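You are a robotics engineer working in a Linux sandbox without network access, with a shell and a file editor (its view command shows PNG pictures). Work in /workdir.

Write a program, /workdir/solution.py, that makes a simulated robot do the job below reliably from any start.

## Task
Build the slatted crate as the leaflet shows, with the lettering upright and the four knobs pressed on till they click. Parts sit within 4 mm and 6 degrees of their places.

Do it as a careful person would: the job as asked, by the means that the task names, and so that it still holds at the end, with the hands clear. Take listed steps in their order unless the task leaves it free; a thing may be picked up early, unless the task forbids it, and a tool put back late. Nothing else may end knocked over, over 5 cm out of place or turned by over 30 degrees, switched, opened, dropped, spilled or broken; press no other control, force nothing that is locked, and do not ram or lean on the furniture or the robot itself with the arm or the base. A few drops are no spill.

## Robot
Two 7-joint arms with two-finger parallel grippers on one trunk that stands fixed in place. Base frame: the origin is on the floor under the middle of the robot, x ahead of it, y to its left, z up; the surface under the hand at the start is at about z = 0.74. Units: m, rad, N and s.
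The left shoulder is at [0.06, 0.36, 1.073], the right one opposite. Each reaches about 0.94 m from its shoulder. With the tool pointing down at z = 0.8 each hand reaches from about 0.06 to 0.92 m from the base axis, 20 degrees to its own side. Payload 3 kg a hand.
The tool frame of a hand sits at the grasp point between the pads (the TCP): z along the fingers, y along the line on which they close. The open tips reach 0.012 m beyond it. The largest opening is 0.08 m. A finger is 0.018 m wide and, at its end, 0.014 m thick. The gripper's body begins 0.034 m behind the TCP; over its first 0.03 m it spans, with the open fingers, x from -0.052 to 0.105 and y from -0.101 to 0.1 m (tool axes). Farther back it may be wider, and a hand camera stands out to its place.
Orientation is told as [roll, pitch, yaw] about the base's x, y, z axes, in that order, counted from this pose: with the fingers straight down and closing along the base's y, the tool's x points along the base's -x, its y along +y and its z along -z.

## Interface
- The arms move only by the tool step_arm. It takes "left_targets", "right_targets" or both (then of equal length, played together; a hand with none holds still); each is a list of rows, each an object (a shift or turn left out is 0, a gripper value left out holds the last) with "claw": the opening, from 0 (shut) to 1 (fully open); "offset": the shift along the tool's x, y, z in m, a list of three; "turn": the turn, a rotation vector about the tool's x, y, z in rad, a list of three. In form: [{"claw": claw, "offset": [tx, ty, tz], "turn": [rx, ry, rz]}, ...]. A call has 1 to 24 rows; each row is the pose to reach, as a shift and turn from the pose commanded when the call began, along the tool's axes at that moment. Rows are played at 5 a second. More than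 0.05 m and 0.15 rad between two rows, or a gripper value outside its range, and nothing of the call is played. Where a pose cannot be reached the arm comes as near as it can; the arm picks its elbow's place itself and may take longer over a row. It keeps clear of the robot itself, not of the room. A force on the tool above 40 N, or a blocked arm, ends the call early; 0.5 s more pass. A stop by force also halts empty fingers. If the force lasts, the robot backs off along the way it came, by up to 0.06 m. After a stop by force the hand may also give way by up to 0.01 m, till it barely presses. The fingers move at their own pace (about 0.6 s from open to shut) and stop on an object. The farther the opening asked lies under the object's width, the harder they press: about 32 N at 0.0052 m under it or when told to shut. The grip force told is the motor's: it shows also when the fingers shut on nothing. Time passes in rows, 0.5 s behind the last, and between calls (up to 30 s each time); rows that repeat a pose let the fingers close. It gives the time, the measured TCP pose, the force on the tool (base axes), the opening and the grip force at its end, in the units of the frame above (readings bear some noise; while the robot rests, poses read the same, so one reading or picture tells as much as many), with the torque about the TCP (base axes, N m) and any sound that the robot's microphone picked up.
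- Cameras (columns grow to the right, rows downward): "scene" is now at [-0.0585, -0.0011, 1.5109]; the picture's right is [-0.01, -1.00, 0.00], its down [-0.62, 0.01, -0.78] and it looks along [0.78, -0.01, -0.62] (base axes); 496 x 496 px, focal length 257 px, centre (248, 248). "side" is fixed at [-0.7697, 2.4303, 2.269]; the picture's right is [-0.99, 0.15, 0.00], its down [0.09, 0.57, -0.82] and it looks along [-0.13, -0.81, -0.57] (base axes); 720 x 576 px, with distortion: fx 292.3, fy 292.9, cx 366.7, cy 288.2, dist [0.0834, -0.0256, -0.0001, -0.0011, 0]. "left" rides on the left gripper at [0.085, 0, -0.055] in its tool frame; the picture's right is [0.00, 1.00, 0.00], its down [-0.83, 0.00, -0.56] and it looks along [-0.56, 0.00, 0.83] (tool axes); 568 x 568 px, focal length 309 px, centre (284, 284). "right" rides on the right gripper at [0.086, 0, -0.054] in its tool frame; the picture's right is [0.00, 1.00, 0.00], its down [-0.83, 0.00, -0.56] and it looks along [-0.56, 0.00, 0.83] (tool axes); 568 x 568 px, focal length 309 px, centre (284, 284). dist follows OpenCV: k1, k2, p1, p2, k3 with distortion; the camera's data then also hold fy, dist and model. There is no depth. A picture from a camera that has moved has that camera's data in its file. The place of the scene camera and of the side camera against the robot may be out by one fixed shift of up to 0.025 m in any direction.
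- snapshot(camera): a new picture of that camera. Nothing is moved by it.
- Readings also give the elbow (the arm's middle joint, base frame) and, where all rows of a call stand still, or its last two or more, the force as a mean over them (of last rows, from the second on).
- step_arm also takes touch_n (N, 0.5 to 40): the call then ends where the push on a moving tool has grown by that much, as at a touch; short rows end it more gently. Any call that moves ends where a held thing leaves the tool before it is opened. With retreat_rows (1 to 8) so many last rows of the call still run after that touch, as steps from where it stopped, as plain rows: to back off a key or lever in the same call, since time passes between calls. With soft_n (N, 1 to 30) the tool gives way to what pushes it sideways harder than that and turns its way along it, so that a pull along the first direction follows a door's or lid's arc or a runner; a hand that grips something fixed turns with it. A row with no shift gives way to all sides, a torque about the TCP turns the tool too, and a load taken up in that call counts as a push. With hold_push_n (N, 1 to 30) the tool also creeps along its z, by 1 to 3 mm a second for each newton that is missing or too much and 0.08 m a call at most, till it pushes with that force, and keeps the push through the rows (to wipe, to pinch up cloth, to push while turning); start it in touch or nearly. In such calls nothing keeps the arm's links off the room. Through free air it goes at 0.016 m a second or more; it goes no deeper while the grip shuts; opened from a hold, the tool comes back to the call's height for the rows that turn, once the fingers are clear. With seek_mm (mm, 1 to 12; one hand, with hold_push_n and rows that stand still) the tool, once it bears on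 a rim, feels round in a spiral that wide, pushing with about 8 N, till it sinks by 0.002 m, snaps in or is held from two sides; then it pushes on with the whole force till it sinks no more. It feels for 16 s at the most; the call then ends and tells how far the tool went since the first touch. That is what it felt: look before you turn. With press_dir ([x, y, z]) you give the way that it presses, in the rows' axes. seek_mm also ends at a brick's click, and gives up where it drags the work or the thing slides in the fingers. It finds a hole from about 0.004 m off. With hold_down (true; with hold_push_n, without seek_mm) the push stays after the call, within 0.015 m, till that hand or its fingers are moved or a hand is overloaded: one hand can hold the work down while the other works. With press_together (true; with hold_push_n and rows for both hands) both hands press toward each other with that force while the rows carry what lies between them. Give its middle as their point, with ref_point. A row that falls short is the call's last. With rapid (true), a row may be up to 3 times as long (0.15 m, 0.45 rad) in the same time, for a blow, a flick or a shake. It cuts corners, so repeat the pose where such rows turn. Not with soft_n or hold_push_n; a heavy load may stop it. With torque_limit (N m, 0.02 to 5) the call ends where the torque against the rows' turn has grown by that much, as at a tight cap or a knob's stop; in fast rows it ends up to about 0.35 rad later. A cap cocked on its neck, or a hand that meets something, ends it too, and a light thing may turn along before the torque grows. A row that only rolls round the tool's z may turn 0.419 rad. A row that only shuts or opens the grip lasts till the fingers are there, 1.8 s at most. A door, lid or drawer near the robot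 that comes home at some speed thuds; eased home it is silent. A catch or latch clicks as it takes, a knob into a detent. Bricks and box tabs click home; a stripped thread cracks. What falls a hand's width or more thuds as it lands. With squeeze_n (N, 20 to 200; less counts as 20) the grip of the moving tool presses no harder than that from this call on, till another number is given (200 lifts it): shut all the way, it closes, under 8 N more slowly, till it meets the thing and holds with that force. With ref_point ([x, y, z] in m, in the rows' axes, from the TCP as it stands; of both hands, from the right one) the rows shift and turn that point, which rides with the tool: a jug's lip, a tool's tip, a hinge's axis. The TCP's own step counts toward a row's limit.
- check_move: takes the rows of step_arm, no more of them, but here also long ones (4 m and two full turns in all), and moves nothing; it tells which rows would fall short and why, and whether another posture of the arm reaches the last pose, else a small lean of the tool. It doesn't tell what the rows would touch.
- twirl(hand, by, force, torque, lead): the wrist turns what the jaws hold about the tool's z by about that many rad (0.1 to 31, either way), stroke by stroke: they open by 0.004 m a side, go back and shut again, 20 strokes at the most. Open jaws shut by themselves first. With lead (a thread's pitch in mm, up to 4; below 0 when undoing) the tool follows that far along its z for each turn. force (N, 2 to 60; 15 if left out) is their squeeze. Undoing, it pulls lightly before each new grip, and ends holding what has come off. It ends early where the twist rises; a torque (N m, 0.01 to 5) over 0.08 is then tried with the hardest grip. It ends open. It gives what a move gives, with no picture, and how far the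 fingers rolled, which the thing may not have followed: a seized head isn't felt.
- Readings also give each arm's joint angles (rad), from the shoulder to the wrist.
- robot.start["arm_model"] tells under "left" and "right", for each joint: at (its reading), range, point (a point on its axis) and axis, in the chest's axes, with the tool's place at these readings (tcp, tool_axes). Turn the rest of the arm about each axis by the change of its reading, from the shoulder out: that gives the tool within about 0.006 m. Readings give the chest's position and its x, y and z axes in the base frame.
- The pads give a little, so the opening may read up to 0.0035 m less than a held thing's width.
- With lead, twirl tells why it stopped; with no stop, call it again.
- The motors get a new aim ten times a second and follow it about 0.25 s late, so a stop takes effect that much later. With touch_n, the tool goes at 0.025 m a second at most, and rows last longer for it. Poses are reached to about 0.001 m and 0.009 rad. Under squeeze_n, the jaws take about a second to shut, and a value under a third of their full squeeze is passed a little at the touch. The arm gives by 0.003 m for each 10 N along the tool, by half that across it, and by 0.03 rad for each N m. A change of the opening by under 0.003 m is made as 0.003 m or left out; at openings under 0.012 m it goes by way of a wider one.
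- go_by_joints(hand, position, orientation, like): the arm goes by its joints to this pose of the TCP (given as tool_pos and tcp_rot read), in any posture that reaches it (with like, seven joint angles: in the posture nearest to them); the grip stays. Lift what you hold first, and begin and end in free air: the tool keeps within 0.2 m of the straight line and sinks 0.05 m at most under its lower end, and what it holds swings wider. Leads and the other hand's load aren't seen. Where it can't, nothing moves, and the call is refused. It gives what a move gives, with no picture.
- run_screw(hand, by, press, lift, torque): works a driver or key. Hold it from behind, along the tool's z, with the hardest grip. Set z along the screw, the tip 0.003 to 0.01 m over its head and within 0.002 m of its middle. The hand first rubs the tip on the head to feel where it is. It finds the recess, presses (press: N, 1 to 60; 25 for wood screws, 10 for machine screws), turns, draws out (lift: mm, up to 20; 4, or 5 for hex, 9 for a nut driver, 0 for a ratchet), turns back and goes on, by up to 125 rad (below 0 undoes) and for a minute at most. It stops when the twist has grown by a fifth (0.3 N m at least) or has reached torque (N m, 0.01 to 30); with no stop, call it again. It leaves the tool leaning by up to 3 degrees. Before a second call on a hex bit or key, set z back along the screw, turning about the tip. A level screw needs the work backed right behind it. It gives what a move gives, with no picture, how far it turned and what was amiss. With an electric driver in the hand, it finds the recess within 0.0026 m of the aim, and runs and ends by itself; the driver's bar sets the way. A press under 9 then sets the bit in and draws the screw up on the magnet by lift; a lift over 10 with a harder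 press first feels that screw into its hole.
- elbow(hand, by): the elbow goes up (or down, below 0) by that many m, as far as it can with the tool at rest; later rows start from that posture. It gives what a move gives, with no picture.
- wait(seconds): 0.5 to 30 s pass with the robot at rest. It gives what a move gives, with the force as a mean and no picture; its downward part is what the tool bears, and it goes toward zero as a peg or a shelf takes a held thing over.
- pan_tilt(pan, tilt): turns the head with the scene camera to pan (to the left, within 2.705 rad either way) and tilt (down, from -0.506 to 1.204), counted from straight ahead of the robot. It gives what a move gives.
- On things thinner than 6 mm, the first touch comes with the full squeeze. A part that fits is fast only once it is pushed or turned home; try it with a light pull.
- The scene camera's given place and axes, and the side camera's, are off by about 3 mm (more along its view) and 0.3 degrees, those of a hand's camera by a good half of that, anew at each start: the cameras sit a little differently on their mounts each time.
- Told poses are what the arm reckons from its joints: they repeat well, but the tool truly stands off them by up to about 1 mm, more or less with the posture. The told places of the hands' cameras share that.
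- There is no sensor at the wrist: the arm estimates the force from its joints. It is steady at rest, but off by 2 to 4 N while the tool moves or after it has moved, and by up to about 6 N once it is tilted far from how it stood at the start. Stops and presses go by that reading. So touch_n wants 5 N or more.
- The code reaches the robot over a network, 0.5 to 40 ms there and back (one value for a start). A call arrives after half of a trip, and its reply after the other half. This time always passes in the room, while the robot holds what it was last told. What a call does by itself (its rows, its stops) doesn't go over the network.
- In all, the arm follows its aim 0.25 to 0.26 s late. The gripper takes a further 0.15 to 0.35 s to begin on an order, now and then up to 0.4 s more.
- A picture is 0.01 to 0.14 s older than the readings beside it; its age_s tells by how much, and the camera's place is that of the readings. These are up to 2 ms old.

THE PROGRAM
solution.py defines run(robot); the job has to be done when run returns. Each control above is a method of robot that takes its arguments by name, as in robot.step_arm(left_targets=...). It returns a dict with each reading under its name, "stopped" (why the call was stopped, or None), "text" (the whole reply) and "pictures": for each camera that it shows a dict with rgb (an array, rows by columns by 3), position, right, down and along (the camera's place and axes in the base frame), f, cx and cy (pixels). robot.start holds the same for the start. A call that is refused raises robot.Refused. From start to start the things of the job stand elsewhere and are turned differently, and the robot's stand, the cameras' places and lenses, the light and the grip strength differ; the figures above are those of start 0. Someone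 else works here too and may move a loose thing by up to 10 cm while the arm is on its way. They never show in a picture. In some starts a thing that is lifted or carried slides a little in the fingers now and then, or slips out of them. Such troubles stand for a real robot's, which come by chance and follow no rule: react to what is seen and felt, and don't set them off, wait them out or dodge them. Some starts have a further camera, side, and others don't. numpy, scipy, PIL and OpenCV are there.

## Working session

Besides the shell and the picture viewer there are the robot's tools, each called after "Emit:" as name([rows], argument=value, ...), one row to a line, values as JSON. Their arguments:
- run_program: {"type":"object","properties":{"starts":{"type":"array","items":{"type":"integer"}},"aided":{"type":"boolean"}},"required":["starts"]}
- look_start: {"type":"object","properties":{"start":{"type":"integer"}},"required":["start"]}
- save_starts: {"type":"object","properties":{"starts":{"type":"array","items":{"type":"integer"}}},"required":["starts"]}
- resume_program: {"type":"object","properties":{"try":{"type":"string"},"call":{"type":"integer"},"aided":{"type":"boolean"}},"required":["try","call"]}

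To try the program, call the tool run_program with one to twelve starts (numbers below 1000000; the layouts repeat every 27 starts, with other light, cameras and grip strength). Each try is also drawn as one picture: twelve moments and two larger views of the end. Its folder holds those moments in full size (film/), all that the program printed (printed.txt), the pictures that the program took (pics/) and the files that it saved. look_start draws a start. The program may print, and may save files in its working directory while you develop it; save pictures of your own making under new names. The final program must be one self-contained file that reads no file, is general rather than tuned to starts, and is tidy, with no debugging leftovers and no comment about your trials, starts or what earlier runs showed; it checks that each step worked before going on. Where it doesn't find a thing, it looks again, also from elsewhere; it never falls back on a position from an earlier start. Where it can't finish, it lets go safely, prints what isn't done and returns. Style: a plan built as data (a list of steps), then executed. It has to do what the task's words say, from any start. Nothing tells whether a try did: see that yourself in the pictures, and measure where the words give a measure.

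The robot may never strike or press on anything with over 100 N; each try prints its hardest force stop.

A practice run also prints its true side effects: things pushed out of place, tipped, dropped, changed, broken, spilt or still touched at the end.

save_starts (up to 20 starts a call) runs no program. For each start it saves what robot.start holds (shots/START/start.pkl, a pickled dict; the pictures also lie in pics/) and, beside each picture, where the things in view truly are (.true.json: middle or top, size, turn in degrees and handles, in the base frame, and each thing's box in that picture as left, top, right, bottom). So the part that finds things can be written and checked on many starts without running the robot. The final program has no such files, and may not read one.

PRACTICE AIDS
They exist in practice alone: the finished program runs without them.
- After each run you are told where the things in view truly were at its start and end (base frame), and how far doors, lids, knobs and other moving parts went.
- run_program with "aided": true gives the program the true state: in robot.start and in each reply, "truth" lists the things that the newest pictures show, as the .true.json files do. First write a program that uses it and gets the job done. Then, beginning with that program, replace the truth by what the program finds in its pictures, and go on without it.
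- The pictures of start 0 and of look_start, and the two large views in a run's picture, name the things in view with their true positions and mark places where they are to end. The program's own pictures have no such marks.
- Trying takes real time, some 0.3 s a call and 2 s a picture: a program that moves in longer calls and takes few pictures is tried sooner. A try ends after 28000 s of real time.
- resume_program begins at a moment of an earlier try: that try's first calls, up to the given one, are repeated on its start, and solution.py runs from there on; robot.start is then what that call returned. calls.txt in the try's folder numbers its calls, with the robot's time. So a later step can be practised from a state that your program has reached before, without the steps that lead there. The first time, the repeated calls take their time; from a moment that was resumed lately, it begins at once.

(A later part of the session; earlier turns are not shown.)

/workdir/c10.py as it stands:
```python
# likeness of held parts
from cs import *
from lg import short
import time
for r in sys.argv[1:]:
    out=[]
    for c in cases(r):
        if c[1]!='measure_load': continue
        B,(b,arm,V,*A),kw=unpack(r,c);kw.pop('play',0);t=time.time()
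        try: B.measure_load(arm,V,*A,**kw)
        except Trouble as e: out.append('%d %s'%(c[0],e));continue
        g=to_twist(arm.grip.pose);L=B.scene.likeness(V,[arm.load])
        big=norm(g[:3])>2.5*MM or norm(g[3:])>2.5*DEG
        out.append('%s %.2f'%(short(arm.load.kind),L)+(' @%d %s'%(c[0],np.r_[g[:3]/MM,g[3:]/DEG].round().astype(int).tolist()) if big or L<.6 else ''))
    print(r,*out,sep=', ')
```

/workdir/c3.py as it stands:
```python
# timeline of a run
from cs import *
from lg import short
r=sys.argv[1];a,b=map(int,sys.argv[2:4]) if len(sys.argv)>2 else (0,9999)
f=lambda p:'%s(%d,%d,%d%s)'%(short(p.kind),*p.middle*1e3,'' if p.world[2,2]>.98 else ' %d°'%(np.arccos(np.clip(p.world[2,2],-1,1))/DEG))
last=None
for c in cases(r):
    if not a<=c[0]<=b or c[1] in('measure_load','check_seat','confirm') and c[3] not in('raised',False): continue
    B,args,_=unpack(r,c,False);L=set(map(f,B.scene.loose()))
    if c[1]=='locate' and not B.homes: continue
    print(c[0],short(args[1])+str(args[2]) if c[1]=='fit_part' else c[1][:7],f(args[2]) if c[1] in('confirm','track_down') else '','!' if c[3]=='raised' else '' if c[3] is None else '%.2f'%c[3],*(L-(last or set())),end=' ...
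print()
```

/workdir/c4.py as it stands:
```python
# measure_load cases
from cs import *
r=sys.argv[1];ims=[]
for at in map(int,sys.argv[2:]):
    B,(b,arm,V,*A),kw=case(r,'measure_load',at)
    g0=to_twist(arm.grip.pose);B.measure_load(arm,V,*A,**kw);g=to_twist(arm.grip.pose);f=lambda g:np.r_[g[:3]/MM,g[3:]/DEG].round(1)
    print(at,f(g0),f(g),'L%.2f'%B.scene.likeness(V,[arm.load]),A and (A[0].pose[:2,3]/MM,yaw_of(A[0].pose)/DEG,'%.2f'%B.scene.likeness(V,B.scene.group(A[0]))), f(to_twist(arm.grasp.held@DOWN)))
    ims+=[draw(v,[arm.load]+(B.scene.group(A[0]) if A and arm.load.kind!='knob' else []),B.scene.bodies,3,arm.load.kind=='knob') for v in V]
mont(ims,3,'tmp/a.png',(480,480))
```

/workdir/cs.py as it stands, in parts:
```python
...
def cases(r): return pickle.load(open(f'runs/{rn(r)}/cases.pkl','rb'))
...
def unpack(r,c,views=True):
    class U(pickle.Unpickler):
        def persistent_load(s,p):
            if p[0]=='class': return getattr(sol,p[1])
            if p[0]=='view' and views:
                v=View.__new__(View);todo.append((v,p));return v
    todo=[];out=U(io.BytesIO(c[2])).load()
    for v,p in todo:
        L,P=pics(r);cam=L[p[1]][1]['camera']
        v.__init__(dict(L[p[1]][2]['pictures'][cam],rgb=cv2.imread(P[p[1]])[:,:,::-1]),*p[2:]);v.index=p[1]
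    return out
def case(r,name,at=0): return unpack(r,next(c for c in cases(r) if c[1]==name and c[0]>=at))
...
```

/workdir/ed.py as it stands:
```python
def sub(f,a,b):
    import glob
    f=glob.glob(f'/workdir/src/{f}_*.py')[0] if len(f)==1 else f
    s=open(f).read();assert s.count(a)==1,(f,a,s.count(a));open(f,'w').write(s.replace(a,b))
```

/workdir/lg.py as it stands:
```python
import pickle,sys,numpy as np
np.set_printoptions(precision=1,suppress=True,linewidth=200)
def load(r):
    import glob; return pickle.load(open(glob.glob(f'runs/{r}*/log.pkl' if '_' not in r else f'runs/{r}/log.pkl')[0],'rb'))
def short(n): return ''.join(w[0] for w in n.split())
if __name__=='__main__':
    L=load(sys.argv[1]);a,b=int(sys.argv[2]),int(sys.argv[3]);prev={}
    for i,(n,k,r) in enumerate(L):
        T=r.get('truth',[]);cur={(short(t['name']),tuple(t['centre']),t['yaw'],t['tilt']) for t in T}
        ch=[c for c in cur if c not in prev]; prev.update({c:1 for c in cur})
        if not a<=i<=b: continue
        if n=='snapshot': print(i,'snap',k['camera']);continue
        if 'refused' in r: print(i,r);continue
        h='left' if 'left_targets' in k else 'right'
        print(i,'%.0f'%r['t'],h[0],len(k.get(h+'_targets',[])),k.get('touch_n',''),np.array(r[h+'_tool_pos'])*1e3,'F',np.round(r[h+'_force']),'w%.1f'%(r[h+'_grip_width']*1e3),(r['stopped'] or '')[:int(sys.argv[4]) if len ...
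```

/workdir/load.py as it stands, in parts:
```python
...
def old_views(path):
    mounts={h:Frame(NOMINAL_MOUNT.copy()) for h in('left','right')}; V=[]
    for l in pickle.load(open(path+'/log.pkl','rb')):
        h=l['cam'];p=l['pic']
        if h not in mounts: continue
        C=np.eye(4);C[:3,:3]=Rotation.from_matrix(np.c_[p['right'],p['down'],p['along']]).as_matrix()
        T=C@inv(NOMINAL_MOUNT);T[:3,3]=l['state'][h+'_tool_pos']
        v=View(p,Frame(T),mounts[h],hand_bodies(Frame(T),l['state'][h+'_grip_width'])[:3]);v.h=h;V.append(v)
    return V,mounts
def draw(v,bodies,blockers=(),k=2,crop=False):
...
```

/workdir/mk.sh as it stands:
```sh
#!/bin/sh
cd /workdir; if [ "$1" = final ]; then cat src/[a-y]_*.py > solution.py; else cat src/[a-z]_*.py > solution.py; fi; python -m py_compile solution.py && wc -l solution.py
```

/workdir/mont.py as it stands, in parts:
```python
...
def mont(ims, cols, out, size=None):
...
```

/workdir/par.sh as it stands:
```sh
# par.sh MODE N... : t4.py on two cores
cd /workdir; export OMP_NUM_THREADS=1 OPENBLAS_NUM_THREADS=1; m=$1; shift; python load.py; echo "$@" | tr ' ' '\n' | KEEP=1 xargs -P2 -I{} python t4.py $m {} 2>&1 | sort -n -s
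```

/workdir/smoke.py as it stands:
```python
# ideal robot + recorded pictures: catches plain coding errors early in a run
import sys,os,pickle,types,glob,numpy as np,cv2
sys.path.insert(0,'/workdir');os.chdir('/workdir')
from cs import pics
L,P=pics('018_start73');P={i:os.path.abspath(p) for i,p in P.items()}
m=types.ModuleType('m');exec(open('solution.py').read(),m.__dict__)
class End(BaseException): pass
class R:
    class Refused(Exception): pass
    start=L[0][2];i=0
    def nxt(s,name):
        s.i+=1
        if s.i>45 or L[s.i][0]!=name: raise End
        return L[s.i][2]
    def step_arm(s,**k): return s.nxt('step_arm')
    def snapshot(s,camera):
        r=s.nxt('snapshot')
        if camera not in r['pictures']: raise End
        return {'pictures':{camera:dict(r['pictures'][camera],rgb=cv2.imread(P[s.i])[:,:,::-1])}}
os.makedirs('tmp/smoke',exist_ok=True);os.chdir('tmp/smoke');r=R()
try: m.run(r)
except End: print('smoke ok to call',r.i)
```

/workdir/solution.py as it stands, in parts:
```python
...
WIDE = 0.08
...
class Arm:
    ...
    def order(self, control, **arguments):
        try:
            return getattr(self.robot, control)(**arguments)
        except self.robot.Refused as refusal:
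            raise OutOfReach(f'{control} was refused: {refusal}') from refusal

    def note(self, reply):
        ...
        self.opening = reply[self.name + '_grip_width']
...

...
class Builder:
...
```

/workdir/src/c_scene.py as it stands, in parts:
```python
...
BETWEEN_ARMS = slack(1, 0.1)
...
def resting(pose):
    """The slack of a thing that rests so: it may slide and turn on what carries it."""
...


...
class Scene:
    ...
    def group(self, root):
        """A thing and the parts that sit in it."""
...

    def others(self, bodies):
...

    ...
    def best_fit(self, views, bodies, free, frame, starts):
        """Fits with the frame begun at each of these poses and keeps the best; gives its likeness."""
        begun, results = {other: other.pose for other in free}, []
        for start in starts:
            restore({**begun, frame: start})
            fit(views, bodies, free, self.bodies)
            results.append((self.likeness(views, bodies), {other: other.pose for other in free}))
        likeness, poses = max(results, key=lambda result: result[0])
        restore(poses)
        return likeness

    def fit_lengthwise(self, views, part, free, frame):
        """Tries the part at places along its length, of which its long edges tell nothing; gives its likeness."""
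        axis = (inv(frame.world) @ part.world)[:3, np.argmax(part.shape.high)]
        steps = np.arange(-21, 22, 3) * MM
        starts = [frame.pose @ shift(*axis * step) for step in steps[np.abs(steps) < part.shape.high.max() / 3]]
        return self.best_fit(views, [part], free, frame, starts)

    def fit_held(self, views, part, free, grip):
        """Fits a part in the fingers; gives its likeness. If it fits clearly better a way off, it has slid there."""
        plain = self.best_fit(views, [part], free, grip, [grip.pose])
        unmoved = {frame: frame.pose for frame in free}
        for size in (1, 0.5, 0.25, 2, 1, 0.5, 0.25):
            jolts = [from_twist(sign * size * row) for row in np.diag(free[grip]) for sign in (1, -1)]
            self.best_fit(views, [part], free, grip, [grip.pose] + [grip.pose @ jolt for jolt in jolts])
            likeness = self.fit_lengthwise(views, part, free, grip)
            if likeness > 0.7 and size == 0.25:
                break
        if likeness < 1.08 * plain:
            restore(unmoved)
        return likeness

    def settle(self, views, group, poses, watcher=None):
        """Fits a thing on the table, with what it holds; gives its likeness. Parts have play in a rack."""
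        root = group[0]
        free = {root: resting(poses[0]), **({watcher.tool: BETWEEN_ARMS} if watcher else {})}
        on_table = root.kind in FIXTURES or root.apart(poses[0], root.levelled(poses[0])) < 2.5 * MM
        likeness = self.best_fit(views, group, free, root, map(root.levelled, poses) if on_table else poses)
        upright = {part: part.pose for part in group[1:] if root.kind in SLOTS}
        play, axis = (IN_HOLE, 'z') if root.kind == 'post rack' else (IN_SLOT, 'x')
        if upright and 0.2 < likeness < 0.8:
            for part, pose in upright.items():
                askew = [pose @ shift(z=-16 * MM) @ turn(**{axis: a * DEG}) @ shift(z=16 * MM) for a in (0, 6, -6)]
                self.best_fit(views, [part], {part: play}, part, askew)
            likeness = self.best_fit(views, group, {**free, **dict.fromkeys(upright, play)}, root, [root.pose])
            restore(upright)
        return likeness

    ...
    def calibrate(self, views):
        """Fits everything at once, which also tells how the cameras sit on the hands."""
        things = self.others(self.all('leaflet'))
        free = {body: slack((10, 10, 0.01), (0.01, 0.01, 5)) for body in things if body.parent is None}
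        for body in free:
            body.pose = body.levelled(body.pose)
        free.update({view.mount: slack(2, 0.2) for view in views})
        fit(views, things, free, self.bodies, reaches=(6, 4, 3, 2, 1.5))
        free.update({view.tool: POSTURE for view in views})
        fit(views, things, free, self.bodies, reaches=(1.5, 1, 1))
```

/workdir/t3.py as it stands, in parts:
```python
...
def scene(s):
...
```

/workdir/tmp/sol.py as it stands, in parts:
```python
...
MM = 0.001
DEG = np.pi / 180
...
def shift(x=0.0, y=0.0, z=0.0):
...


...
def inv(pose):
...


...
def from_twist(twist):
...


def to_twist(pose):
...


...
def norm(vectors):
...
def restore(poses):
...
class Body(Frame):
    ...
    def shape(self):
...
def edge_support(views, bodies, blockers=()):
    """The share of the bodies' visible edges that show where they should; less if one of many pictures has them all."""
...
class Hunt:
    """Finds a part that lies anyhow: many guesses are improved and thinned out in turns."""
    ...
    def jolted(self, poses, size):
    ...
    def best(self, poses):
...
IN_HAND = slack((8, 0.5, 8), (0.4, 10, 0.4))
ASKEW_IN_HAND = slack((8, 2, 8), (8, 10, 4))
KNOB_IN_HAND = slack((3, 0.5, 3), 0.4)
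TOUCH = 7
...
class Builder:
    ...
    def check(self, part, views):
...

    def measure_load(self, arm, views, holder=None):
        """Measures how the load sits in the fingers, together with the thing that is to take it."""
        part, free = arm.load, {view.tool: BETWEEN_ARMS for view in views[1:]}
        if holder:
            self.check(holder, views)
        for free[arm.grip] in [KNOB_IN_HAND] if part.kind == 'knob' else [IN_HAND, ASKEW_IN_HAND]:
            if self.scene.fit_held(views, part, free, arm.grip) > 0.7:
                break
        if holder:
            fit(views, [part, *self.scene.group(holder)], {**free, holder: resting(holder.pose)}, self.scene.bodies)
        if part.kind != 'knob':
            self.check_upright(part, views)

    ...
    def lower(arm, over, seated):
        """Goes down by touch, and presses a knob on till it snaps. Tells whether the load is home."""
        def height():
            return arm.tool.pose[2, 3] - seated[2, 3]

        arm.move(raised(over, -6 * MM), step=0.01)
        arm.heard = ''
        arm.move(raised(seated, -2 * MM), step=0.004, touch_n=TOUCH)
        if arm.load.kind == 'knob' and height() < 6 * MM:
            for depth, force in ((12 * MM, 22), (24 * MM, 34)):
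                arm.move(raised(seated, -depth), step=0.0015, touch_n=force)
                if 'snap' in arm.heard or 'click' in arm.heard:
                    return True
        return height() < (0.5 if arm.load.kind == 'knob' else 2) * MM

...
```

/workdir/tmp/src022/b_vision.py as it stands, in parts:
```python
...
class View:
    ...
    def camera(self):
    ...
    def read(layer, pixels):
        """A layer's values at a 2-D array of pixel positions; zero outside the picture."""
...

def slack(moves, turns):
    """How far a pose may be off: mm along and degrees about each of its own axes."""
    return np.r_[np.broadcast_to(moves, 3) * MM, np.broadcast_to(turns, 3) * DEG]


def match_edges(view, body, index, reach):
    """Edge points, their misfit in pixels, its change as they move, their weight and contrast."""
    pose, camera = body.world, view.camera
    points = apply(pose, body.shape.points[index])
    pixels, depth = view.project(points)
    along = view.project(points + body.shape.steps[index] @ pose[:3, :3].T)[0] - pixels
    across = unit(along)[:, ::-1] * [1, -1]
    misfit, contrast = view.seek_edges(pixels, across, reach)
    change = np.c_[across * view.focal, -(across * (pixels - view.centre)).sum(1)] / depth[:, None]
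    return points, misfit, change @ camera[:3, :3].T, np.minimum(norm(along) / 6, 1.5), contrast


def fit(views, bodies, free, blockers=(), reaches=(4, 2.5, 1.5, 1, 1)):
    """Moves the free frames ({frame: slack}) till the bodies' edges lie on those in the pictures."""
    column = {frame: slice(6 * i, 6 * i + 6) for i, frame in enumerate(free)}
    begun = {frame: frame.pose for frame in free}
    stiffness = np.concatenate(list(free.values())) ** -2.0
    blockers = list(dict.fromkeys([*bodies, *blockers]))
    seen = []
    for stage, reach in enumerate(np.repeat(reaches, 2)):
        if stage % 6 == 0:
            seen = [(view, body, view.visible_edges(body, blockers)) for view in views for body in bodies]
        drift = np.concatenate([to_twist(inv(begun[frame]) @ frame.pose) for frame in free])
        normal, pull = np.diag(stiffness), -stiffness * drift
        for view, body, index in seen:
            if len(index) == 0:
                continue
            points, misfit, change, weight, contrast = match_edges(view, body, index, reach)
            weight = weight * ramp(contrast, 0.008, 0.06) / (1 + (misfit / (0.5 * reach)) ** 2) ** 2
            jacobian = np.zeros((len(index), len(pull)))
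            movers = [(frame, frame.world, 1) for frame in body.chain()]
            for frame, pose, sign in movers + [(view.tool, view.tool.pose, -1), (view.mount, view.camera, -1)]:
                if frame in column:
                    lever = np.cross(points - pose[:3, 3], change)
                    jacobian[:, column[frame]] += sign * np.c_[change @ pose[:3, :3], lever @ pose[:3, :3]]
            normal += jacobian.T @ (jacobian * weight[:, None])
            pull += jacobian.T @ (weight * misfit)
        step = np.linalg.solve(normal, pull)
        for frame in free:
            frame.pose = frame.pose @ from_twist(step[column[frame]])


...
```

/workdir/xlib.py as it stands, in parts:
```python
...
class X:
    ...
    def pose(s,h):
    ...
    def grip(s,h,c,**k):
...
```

View /workdir/tmp/a.png

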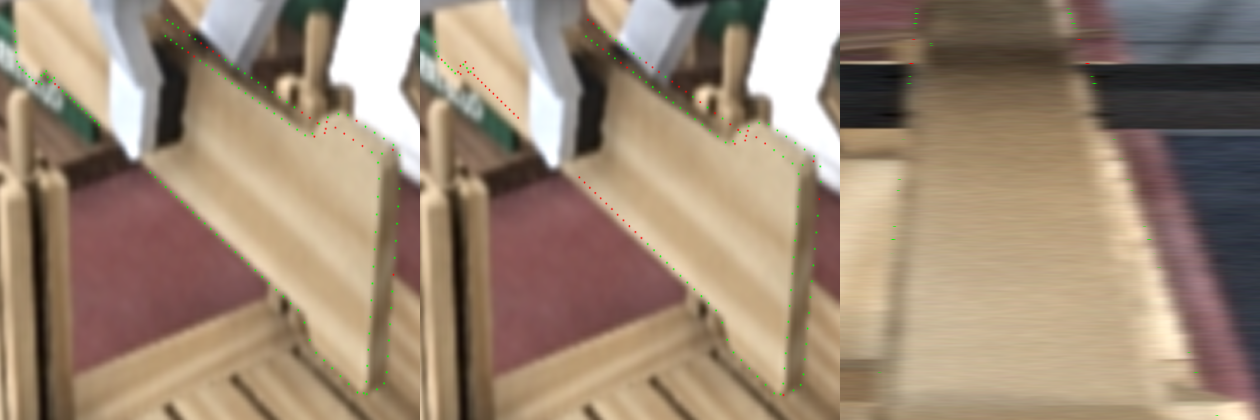

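```bash
cd /workdir && python - <<'E'
from ed import sub
sub('src/b_vision.py','''def fit(views, bodies, free, blockers=(), reaches=(4, 2.5, 1.5, 1, 1)):''','''def fit(views, bodies, free, blockers=(), reaches=COARSE):''')
sub('src/b_vision.py','''def slack(moves, turns):''','''# How far edges are sought in the rounds of a fit, in pixels.
COARSE, FINE = (4, 2.5, 1.5, 1, 1), (1.5, 1, 1)


def slack(moves, turns):''')
sub('c','''        for start in starts:
            restore({**begun, frame: start})
            fit(views, bodies, free, self.bodies)
''','''        for start, reaches in [(starts[0], FINE), *((start, COARSE) for start in starts)]:
            restore({**begun, frame: start})
            fit(views, bodies, free, self.bodies, reaches)
''')
sub('c','''        steps = np.arange(-21, 22, 3) * MM
        starts = [frame.pose @ shift(*axis * step) for step in steps[np.abs(steps) < part.shape.high.max() / 3]]
''','''        starts = [frame.pose @ shift(*axis * step * MM) for step in sorted(range(-21, 22, 3), key=abs)
                  if abs(step) * MM < part.shape.high.max() / 3]
''')
sub('c',"map(root.levelled, poses) if on_table else poses)","[*map(root.levelled, poses)] if on_table else poses)")
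sub('c',"self.bodies, reaches=(1.5, 1, 1))","self.bodies, FINE)")
s=open('src/c_scene.py').read()
a=s.index('    def fit_held');b=s.index('    def settle')
s=s[:a]+'''    def fit_held(self, views, part, free, grip):
        """Fits a part in the fingers. If it fits clearly better a way off, it has slid there."""
        plain = self.best_fit(views, [part], free, grip, [grip.pose])
        unmoved = {frame: frame.pose for frame in free}
        if plain < 0.65 and part.kind != 'knob':
            hunt = Hunt(views, part.shape, self.others([part]))
            poses = hunt.best(hunt.jolted(np.tile(part.world, (20000, 1, 1)), 10 * MM))
            self.best_fit(views, [part], free, grip, [grip.pose, *inv(grip.parent.world) @ poses @ inv(part.pose)])
        for size in (1, 0.5, 0.25):
            jolts = [from_twist(sign * size * row) for row in np.diag(free[grip]) for sign in (1, -1)]
            self.best_fit(views, [part], free, grip, [grip.pose] + [grip.pose @ jolt for jolt in jolts])
            likeness = self.fit_lengthwise(views, part, free, grip)
        if likeness < 1.08 * plain:
            restore(unmoved)

'''+s[b:]
open('src/c_scene.py','w').write(s)
sub('f','''        part, free = arm.load, {view.tool: BETWEEN_ARMS for view in views[1:]}
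        if holder:
            self.check(holder, views)
        for free[arm.grip] in [KNOB_IN_HAND] if part.kind == 'knob' else [IN_HAND, ASKEW_IN_HAND]:
            if self.scene.fit_held(views, part, free, arm.grip) > 0.7:
                break
        if holder:
            fit(views, [part, *self.scene.group(holder)], {**free, holder: resting(holder.pose)}, self.scene.bodies)
''','''        scene, part = self.scene, arm.load
        free = {view.tool: BETWEEN_ARMS for view in views[1:]}
        free[arm.grip] = KNOB_IN_HAND if part.kind == 'knob' else IN_HAND
        if holder:
            self.check(holder, views)
        scene.fit_held(views, part, free, arm.grip)
        if holder:
            fit(views, [part, *scene.group(holder)], {**free, holder: resting(holder.pose)}, scene.bodies, FINE)
''')
sub('f','''ASKEW_IN_HAND = slack((8, 2, 8), (8, 10, 4))
''','')
sub('f',"(0.5 if arm.load.kind == 'knob' else 2) * MM","(0.5 if arm.load.kind == 'knob' else 4) * MM")
E
sh mk.sh; python load.py; for s in "94 83 81" "82 101 72 84"; do KEEP=1 OMP_NUM_THREADS=1 python c10.py $s & done; wait
```

```text
2413 solution.py
82, p 0.89, p 0.88, p 0.90 @78 [0, 0, 4, 0, 0, 1], p 0.88, lps 0.84, lps 0.91, sps 0.89, sps 0.90, lgs 0.88, lgs 0.90, sgs 0.85, sgs 0.84, b 0.82, b 0.84, k 0.78, k 0.76, k 0.76, k 0.58 @362 [-1, 0, 1, 0, 0, 0]
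101, k 0.69, p 0.86, p 0.86, p 0.86, p 0.85, lps 0.82, lps 0.85, sps 0.86, sps 0.84, lgs 0.83, lgs 0.75, sgs 0.83, sgs 0.67, b 0.84, b 0.85, k 0.73, k 0.74, k 0.72, k 0.83, k 0.67, k 0.59 @489 [0, 0, 2, 0, 0, 0]
72, p 0.87, p 0.85, p 0.88, p 0.85, lps 0.84, lps 0.90 @148 [1, 0, 4, 0, 0, 0], sps 0.84, sps 0.85, lgs 0.85, lgs 0.88, sgs 0.84, sgs 0.79, b 0.80, b 0.86, k 0.79, k 0.71, k 0.69, k 0.75
84, k 0.76, p 0.83 @42 [0, 0, 16, 9, 17, -2]
94, b 0.91, k 0.74, p 0.87, p 0.87, p 0.89, p 0.88, lps 0.90, lps 0.88, sps 0.87, sps 0.86, lgs 0.90 @265 [-1, 0, 8, 0, 0, 0], lgs 0.92, sgs 0.83, sgs 0.94, b 0.83, b 0.92, k 0.76, k 0.71, k 0.77, k 0.82, k 0.75
83, b 0.96, k 0.64, k 0.75, p 0.85, p 0.85, p 0.82, p 0.84, p 0.85, p 0.85, lps 0.91, lps 0.78 @207 [0, 0, -3, 0, 2, 0], lps 0.81, lps 0.80 @219 [0, 0, -3, 0, 4, 0], sps 0.71, sps 0.85, lgs 0.72, lgs 0.74, sgs 0.88, sgs 0.82, b 0.80, b 0.82, k 0.72, k 0.69
81, k 0.65, k 0.78, p 0.87, b 0.83, p 0.92, p 0.85, p 0.87, lps 0.93, lps 0.82, sps 0.85 @201 [-3, 0, 0, 0, 0, 0], sps 0.89, lgs 0.82, lgs 0.91 @257 [-5, 0, -1, 0, 0, 0], lgs 0.82 @262 [-5, 0, 0, 1, -13, 0], sgs 0.85, sgs 0.82, b 0.80, b 0.88, k 0.78, k 0.80, k 0.74, k 0.66
```

```bash
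cd /workdir && python - <<'E'
from cs import *
print({tuple(sorted(p)) for r in glob.glob('runs/0[12]*') if os.path.exists(r+'/log.pkl') for c,p in lg.load(os.path.basename(r))[0][2].get('pictures',{}).items() if c in('left','right')})
f=lambda g:np.r_[g[:3]/MM,g[3:]/DEG].round(2).tolist()
ims=[]
for at in (304,207,248):
    B,(b,arm,V,H),kw=case('83','measure_load',at);S=B.scene;p=arm.load;w0=V[1].tool.pose
    def rep(n): print(at,n,f(to_twist(inv(w0)@V[1].tool.pose)),f(to_twist(arm.grip.pose)),['%.2f'%edge_support([v],G,S.bodies) for G in ([p],S.group(H)) for v in V],'%.1f'%(H.pose[2,3]*1e3),(H.pose[2,:2]/DEG).round(2).tolist())
    rep('0');B.check(H,V);rep('chk');free={V[1].tool:BETWEEN_ARMS,arm.grip:IN_HAND};S.fit_held(V,p,free,arm.grip);rep('held')
    fit(V,[p,*S.group(H)],{**free,H:resting(H.pose)},S.bodies,FINE);rep('joint')
    ims.append(draw(V[1],[p],S.bodies,6,True))
mont(ims,3,'tmp/a.png',(480,420))
E
```

```text
Traceback (most recent call last):
  File "<stdin>", line 2, in <module>
KeyError: 2
```

View /workdir/tmp/a.png

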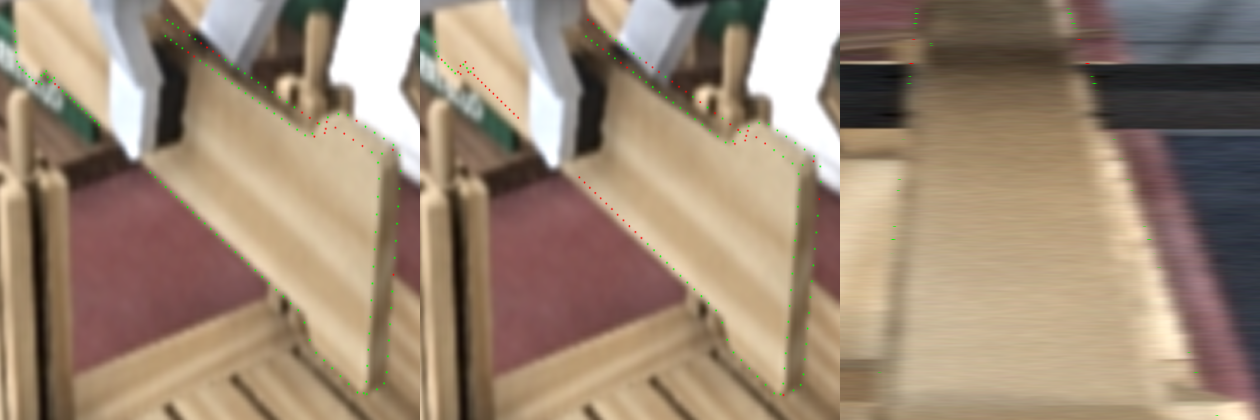

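```bash
cd /workdir && cat > c12.py <<'E'
from cs import *
f=lambda g:np.r_[g[:3]/MM,g[3:]/DEG].round(2).tolist()
ims=[]
for at in map(int,sys.argv[2:]):
    B,(b,arm,V,H),kw=case(sys.argv[1],'measure_load',at);S=B.scene;p=arm.load;w0=V[1].tool.pose
    def rep(n): print(at,n,f(to_twist(inv(w0)@V[1].tool.pose)),f(to_twist(arm.grip.pose)),['%.2f'%edge_support([v],G,S.bodies) for G in ([p],S.group(H)) for v in V],'%.1f'%(H.pose[2,3]*1e3),(H.pose[2,:2]/DEG).round(2).tolist())
    rep('0');B.check(H,V);rep('chk');free={V[1].tool:BETWEEN_ARMS,arm.grip:IN_HAND};S.fit_held(V,p,free,arm.grip);rep('held')
    fit(V,[p,*S.group(H)],{**free,H:resting(H.pose)},S.bodies,FINE);rep('joint')
    ims.append(draw(V[1],[p],S.bodies,6,True))
mont(ims,3,'tmp/a.png',(480,420))
E
python - <<'E'
from cs import *
print({tuple(sorted(p)) for r in glob.glob('runs/02*') if os.path.exists(r+'/log.pkl') for c,p in lg.load(os.path.basename(r))[0][2].get('pictures',{}).items() if c in('left','right')})
E
python c12.py 83 304 207 248
```

```text
{('age_s', 'along', 'cx', 'cy', 'down', 'f', 'position', 'right')}
304 0 [0.0, 0.0, 0.0, 0.0, 0.0, 0.0] [-0.11, 0.0, -0.11, 0.0, 0.12, 0.0] ['0.65', '0.82', '0.66', '0.57'] 740.1 [0.0, -0.05]
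304 chk [-0.08, -0.4, -0.7, 0.07, 0.01, -0.0] [-0.11, 0.0, -0.11, 0.0, 0.12, 0.0] ['0.65', '0.80', '0.74', '0.87'] 740.2 [0.01, 0.0]
304 held [0.23, -0.35, -0.66, 0.07, 0.02, -0.01] [-0.04, 0.17, -0.68, -0.02, 0.4, -0.02] ['0.69', '0.91', '0.74', '0.87'] 740.2 [0.01, 0.0]
304 joint [-0.07, -0.32, -0.78, 0.09, 0.02, -0.02] [-0.01, 0.2, -0.93, -0.01, 0.26, -0.04] ['0.64', '0.90', '0.74', '0.87'] 740.2 [0.02, -0.0]
207 0 [0.0, 0.0, 0.0, 0.0, 0.0, 0.0] [0.39, 0.0, -0.23, 0.0, -0.34, 0.0] ['0.77', '0.86', '0.65', '0.89'] 739.8 [-0.08, 0.1]
207 chk [-0.04, -0.56, -0.29, -0.03, 0.0, -0.08] [0.39, 0.0, -0.23, 0.0, -0.34, 0.0] ['0.77', '0.88', '0.79', '0.90'] 740.0 [-0.03, 0.07]
207 held [-0.96, -1.02, -0.9, -0.02, -0.05, -0.07] [0.19, -0.01, -3.59, 0.0, 0.86, -0.08] ['0.82', '0.77', '0.79', '0.69'] 740.0 [-0.03, 0.07]
207 joint [-0.23, -0.95, -0.58, -0.07, 0.0, -0.1] [0.08, -0.02, -3.33, -0.04, 1.58, -0.07] ['0.83', '0.69', '0.80', '0.89'] 740.2 [-0.03, 0.1]
248 0 [0.0, 0.0, 0.0, 0.0, 0.0, 0.0] [0.08, 0.0, 0.34, 0.0, -0.11, 0.0] ['0.67', '0.81', '0.61', '0.71'] 740.4 [-0.02, 0.08]
248 chk [-0.14, -0.25, 0.12, -0.01, -0.01, -0.03] [0.08, 0.0, 0.34, 0.0, -0.11, 0.0] ['0.67', '0.85', '0.69', '0.83'] 740.1 [0.02, 0.09]
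248 held [0.18, -0.96, 0.26, 0.01, 0.01, -0.02] [-0.79, 0.11, 0.98, -0.06, -0.12, -0.02] ['0.74', '0.88', '0.69', '0.67'] 740.1 [0.02, 0.09]
248 joint [-0.19, -0.43, 0.2, -0.03, -0.01, -0.03] [-0.16, 0.16, 0.55, -0.2, -0.14, -0.01] ['0.61', '0.86', '0.68', '0.85'] 740.2 [0.02, 0.13]
```

```bash
cd /workdir && cat > c13.py <<'E'
# spread of measured holds
from cs import *
from lg import short
D={}
for r in sys.argv[1:]:
    for c in cases(r):
        if c[1]!='measure_load': continue
        B,(b,arm,V,*A),kw=unpack(r,c)
        if not A: continue
        g0=arm.grip.pose;B.measure_load(arm,V,*A);g=to_twist(inv(g0)@arm.grip.pose);L=B.scene.likeness(V,[arm.load])
        g=np.r_[g[:3]/MM,g[3:]/DEG]
        if np.abs(g).max()>2: print(r,c[0],short(arm.load.kind),g.round(1),'%.2f'%L)
        else: D.setdefault(arm.load.kind.split()[0],[]).append([*g,L])
for k,v in D.items(): v=np.array(v);print(k,len(v),np.sqrt((v[:,:6]**2).mean(0)).round(2).tolist(),'L %.2f min %.2f'%(v[:,6].mean(),v[:,6].min()))
E
(KEEP=1 OMP_NUM_THREADS=1 python c13.py 94 83 81 82 101 72 84 > tmp/o1.txt &) ; sleep 8
python - <<'E'
from ed import sub
sub('src/b_vision.py','''    return points, misfit, change @ camera[:3, :3].T, np.minimum(norm(along) / 6, 1.5), contrast
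''','''    weight = np.minimum(norm(along) / 6, 0.8) * np.minimum(depth / 0.17, 1) ** 2  # close up, edges look rounded
    return points, misfit, change @ camera[:3, :3].T, weight, contrast
''')
E
sh mk.sh; python load.py; KEEP=1 OMP_NUM_THREADS=1 python c13.py 94 83 81 82 101 72 84; echo; cat tmp/o1.txt
```

```text
2414 solution.py
94 265 lgs [-0.4  0.   5.2  0.1  0.2 -0. ] 0.94
83 213 lps [-0.1 -0.   2.3  0.1 -0.6  0.1] 0.87
83 219 lps [ 0.5 -0.   2.2  0.1 -0.5  0.1] 0.87
81 201 sps [-2.2 -0.1 -0.1 -0.1 -0.  -0.1] 0.87
81 257 lgs [-4.2 -0.  -1.1  0.2  0.  -0.1] 0.93
81 262 lgs [ -4.2  -0.3  -2.1   2.  -12.9   0.2] 0.81
82 78 p [ 0.1  0.1  2.2 -0.1  0.6  0.1] 0.88
101 489 k [-0.2 -0.2  2.4 -0.  -0.   0. ] 0.71
84 42 p [ 0.8 -0.7 15.1  9.3 16.1  1.5] 0.82
post 25 [0.6, 0.24, 0.34, 0.37, 0.44, 0.12] L 0.88 min 0.82
long 22 [0.51, 0.13, 0.86, 0.08, 0.17, 0.08] L 0.87 min 0.77
short 23 [0.93, 0.1, 0.61, 0.1, 0.17, 0.09] L 0.85 min 0.60
bar 12 [0.22, 0.26, 0.31, 0.06, 0.13, 0.11] L 0.85 min 0.78
knob 22 [0.71, 0.23, 0.61, 0.02, 0.02, 0.04] L 0.77 min 0.70
```

```bash
cd /workdir && sleep 20; cat tmp/o1.txt; python c3.py 101 300 380; python - <<'E'
from cs import *
print([c[0] for c in cases('101') if c[1]=='measure_load' and 'short green' in unpack('101',c,False)[1][1].load.kind])
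E
```

```text
94 265 lgs [-0.7 -0.1  7.8  0.2  0.3 -0. ] 0.90
83 207 lps [-0.3 -0.  -3.1 -0.   1.9 -0.1] 0.78
83 213 lps [ 0.  -0.   2.   0.1 -0.5  0.1] 0.81
81 201 sps [-2.2 -0.1  0.2 -0.  -0.1 -0.1] 0.85
81 257 lgs [-4.4  0.1 -0.9 -0.4 -0.1 -0.1] 0.91
81 262 lgs [ -4.1  -0.4   0.5   1.4 -12.6   0.1] 0.82
82 78 p [ 0.6  0.   3.3 -0.1 -0.   0.7] 0.90
101 489 k [-0.  -0.2  2.2  0.   0.  -0. ] 0.59
72 148 lps [ 0.6  0.2  4.4 -0.  -0.1 -0.1] 0.90
84 42 p [ 0.1 -0.1 15.7  8.8 16.8 -1.5] 0.83
post 25 [0.49, 0.28, 0.27, 0.43, 0.42, 0.25] L 0.86 min 0.82
long 21 [0.33, 0.15, 0.73, 0.14, 0.5, 0.08] L 0.85 min 0.72
short 23 [0.78, 0.1, 0.47, 0.16, 0.22, 0.1] L 0.84 min 0.67
bar 12 [0.12, 0.26, 0.37, 0.06, 0.15, 0.14] L 0.84 min 0.80
knob 22 [0.68, 0.28, 0.56, 0.16, 0.38, 0.05] L 0.73 min 0.58
317 sgs1   k(614,-251,750) b(655,-444,745) k(935,-285,750) b(708,-262,746) k(573,175,750) k(562,-241,750) | 335 sgs2   | 353 b1   | 371 b2   | 
[329, 347]
```

```bash
cd /workdir && python c12.py 101 347; python c4.py 101 347; cat c8.py; ls *.py
```

```text
347 0 [0.0, 0.0, 0.0, 0.0, 0.0, 0.0] [0.38, 0.0, -0.1, 0.0, -0.02, 0.0] ['0.79', '0.66', '0.55', '0.77'] 740.1 [-0.07, -0.03]
347 chk [-0.1, 0.4, -0.65, 0.02, -0.0, 0.02] [0.38, 0.0, -0.1, 0.0, -0.02, 0.0] ['0.79', '0.53', '0.79', '0.84'] 740.1 [-0.02, 0.02]
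347 held [0.26, 0.44, -0.77, 0.02, 0.01, 0.03] [0.65, -0.07, -1.03, 0.06, 0.27, -0.1] ['0.81', '0.80', '0.79', '0.84'] 740.1 [-0.02, 0.02]
347 joint [0.02, 0.59, -0.91, 0.05, 0.01, 0.05] [0.72, -0.11, -1.42, 0.11, 0.14, -0.12] ['0.73', '0.77', '0.80', '0.84'] 740.0 [-0.01, 0.03]
347 [ 0.4  0.  -0.1  0.  -0.   0. ] [ 0.7 -0.1 -1.4  0.1  0.1 -0.1] L0.60 (array([636.9, -17. ]), np.float64(97.1022361192306), '0.79') [0. 0. 8. 0. 0. 0.]
from cs import *
ims=[]
for k in PLACES:
    C=finished_crate(shift(.6,0,TABLE_Z));o=[]
    for b in [x for x in C if x.kind==k]:
        s=b.shape;P=apply(b.world,s.core[np.linspace(0,len(s.core)-1,40).astype(int)]);o.append(sum(within([x],P).mean()/(.17 if x.kind in PLACES else .45) for x in C if x is not b))
    if len(sys.argv)<2: print(k,max(o))
for r in sys.argv[1:]:
    for c in cases(r):
        if c[1]=='track_down':
            B,(S,V,p,rad),_=unpack(r,c);q=p.middle;t=time.time();L=S.track_down(V,p,rad);H=Hunt(V,p.shape,S.bodies);print(r,c[0],p.kind,len(V),rad,'%.2f -> %.2f H%.2f'%(c[3],L,H.score(p.world[None])[0]),(p.middle*1e3).round(),'%.2f t%d'%(p.world[2,2],time.time()-t),flush=True)
c1.py
c10.py
c11.py
c12.py
c13.py
c2.py
c3.py
c4.py
c5.py
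c6.py
c7.py
c8.py
c9.py
cs.py
dbg.py
dr.py
ed.py
lay.py
lg.py
load.py
mont.py
rp.py
short.py
smoke.py
solution.py
st.py
t1.py
t10.py
t11.py
t12.py
t2.py
t3.py
t4.py
t5.py
t6.py
t7.py
t8.py
t9.py
truths.py
xlib.py
```

View /workdir/tmp/a.png

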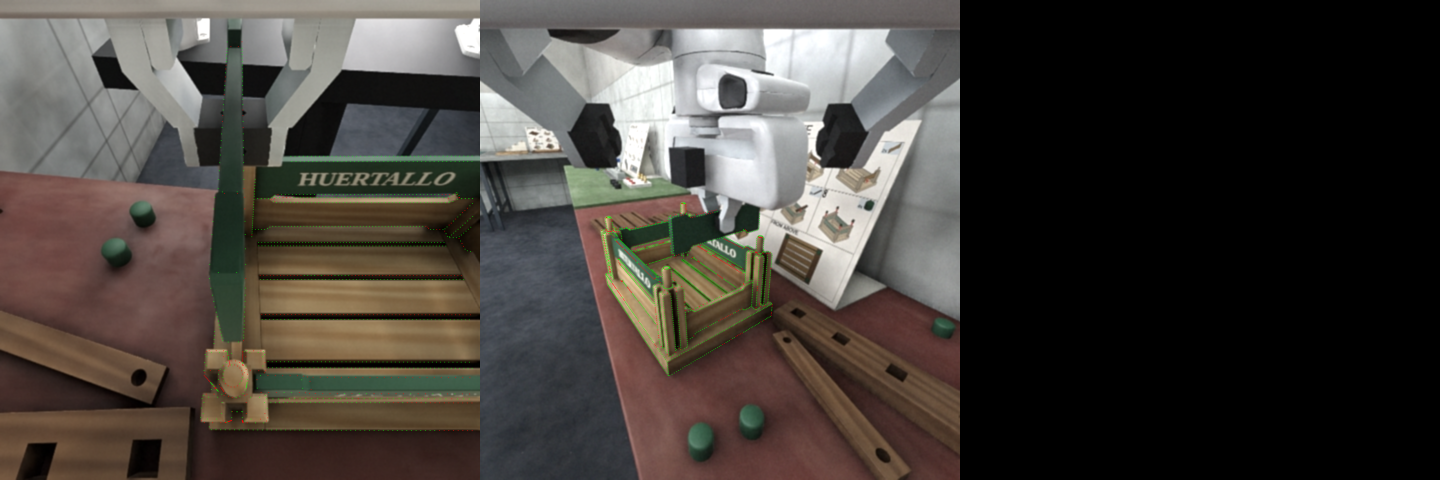

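```bash
cd /workdir && time sh par.sh l $(seq 0 26) | cut -c1-200
```

```text
0 >k >k >b [f -100,-70,8°] [s -24,-24,-16°] | 283 t19
1 [f -40,-110,15°] [s -40,20,0°] sgs:l1.1/3.7 | 252 t34
2 b:l7.3/8.0 >b >k >k [p -40,0,0°] [f -100,-140,-8°] poke(k -90,52,0°) [s -60,-40,45°] [s -40,0,-8°] sgs:l0.2/3.4 | 315 t34
3 >k [f -40,-80,0°] [s -60,0,45°] [s -40,0,24°] | 265 t15
4 [f -70,-40,15°] [s -40,0,24°] sgs:l1.2/2.6 | 246 t17
5 [f -80,-10,7°] [s -16,0,-8°] | 249 t18
6 [f -20,-60,-30°] [s -40,0,15°] b:r7.3/10.1 >b k:r1.6/4.1 | 257 t25
7 b:r3.8/3.8 >b >k [f -90,-30,7°] [s -40,0,24°] - | 257 t16
8 >k [f -70,-40,7°] [s -24,32,24°] | 259 t17
9 >k >k [p 32,-8,8°] [f -70,-30,15°] [s -16,24,-16°] - | 265 t27
10 [f -80,-30,22°] [s -20,80,45°] [s 0,40,24°] - | 232 t12
11 [f -60,-60,30°] [s -40,0,15°] | 246 t13
12 >k [p -40,0,-8°] [f -50,-30,7°] [s -40,0,24°] sgs:l1.2/2.2 fork(b -38,12,-12°) | 275 t26
13 >b [p -24,-32,16°] [f -70,-20,23°] poke(k 4,-15,0°) poke(k 0,-128,0°) [s -40,0,24°] k:r3.9/6.1 >k | 297 t19
14 >k [f -110,0,7°] [s -40,-20,45°] [s -40,0,24°] | 267 t18
15 >k [f -30,-90,-60°] [s -40,0,24°] sgs:l1.2/3.2 b:r4.8/4.8 >b k:r1.6/2.6 | 269 t25
16 [f -40,-20,7°] [s -40,20,15°] | 246 t14
17 [f -60,10,15°] [s -24,-8,0°] | 248 t14
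18 [p -60,80,-45°] [f -60,-50,-8°] [p -32,24,-24°] [s -40,0,24°] sgs:l1.2/2.6 fork(b -47,-7,0°) | 276 t25
19 >k [f -90,-130,0°] [s -60,40,-15°] [s -32,24,-16°] draw(b 10,-22,0°) draw(b -29,-13,0°) fork(b 24,5,-12°) fork(b -24,-5,0°) draw(b 19,-94,0°) fork(b -72,0,-12°) k:r1.6/2.6 | 321 t164
20 >k [p -24,0,0°] [f -80,-40,8°] poke(k -28,16,0°) poke(k -46,12,0°) poke(k 6,-23,0°) [s -24,0,0°] b:r1.7/2.8 | 291 t31
21 [f -30,-50,7°] [s -24,16,0°] - | 234 t20
22 b:r2.5/2.5 >b >k >k >k [f -50,-130,82°] [s -60,-40,60°] [s -40,0,24°] sgs:l1.3/2.4 sgs:l0.7/2.6 | 301 t19
23 b:r6.2/6.3 >b >k >k [f -60,-130,15°] [s -60,60,-30°] [s -32,24,-24°] | 291 t20
24 [p -16,8,-8°] [f -30,-50,8°] [s -8,24,-8°] sgs:l1.2/2.9 draw(b -39,7,0°) draw(b -24,4,0°) fork(b -39,7,0°) fork(b -47,8,0°) | 290 t58
25 [p -40,0,0°] [f -40,-30,15°] [s -40,0,-8°] draw(b -16,-4,0°) fork(b -56,-2,-12°) | 275 t41
26 >b [f -100,-20,0°] [s -40,0,8°] | 258 t16
real	6m42.703s
user	12m53.251s
sys	0m4.580s
```

```bash
cd /workdir && cat > tmp/drops.py <<'E'


# practice only: lets go of loads on the way, to exercise the recovery
_fly, _play, _S = Builder.fly, Arm.play, {}
_CHANCE = {'post': 0.4, 'knob': 0.4, 'bar': 0.5}


def _dropping_fly(self, arm, goal, opening=None):
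    rng = _S.setdefault('rng', np.random.default_rng(int(abs(arm.robot.start['left_tool_pos'][1]) * 1e4)))
    done = _S.setdefault('done', set())
    if arm.load and arm.load not in done:
        done.add(arm.load)
        _S['now'] = rng.random() < _CHANCE.get(arm.load.kind, 0.4)
    return _fly(self, arm, goal, opening)


def _dropping_play(self, poses, opening=None, **options):
    if not (_S.pop('now', False) and self.load):
        return _play(self, poses, opening, **options)
    k = int(_S['rng'].uniform(0.1, 0.7) * len(poses))
    first = max(0, k - 15)
    _play(self, poses[:first])
    rows = [to_twist(inv(self.aim) @ pose).tolist() for pose in poses[first:k + 3]]
    rows = [{'offset': t[:3], 'turn': t[3:], **({'claw': (self.opening + 0.006) / WIDE} if i >= k - first else {})} for i, t in enumerate(rows)]
    self.note(self.order('step_arm', **{self.name + '_targets': rows}))
    self.aim = self.tool.pose
    return _play(self, [self.aim] * 3, 0) or _play(self, poses[k + 3:])


Builder.fly, Arm.play = _dropping_fly, _dropping_play
E
sh mk.sh && cat tmp/drops.py >> solution.py && python smoke.py
```

```text
2414 solution.py
smoke ok to call 34
```

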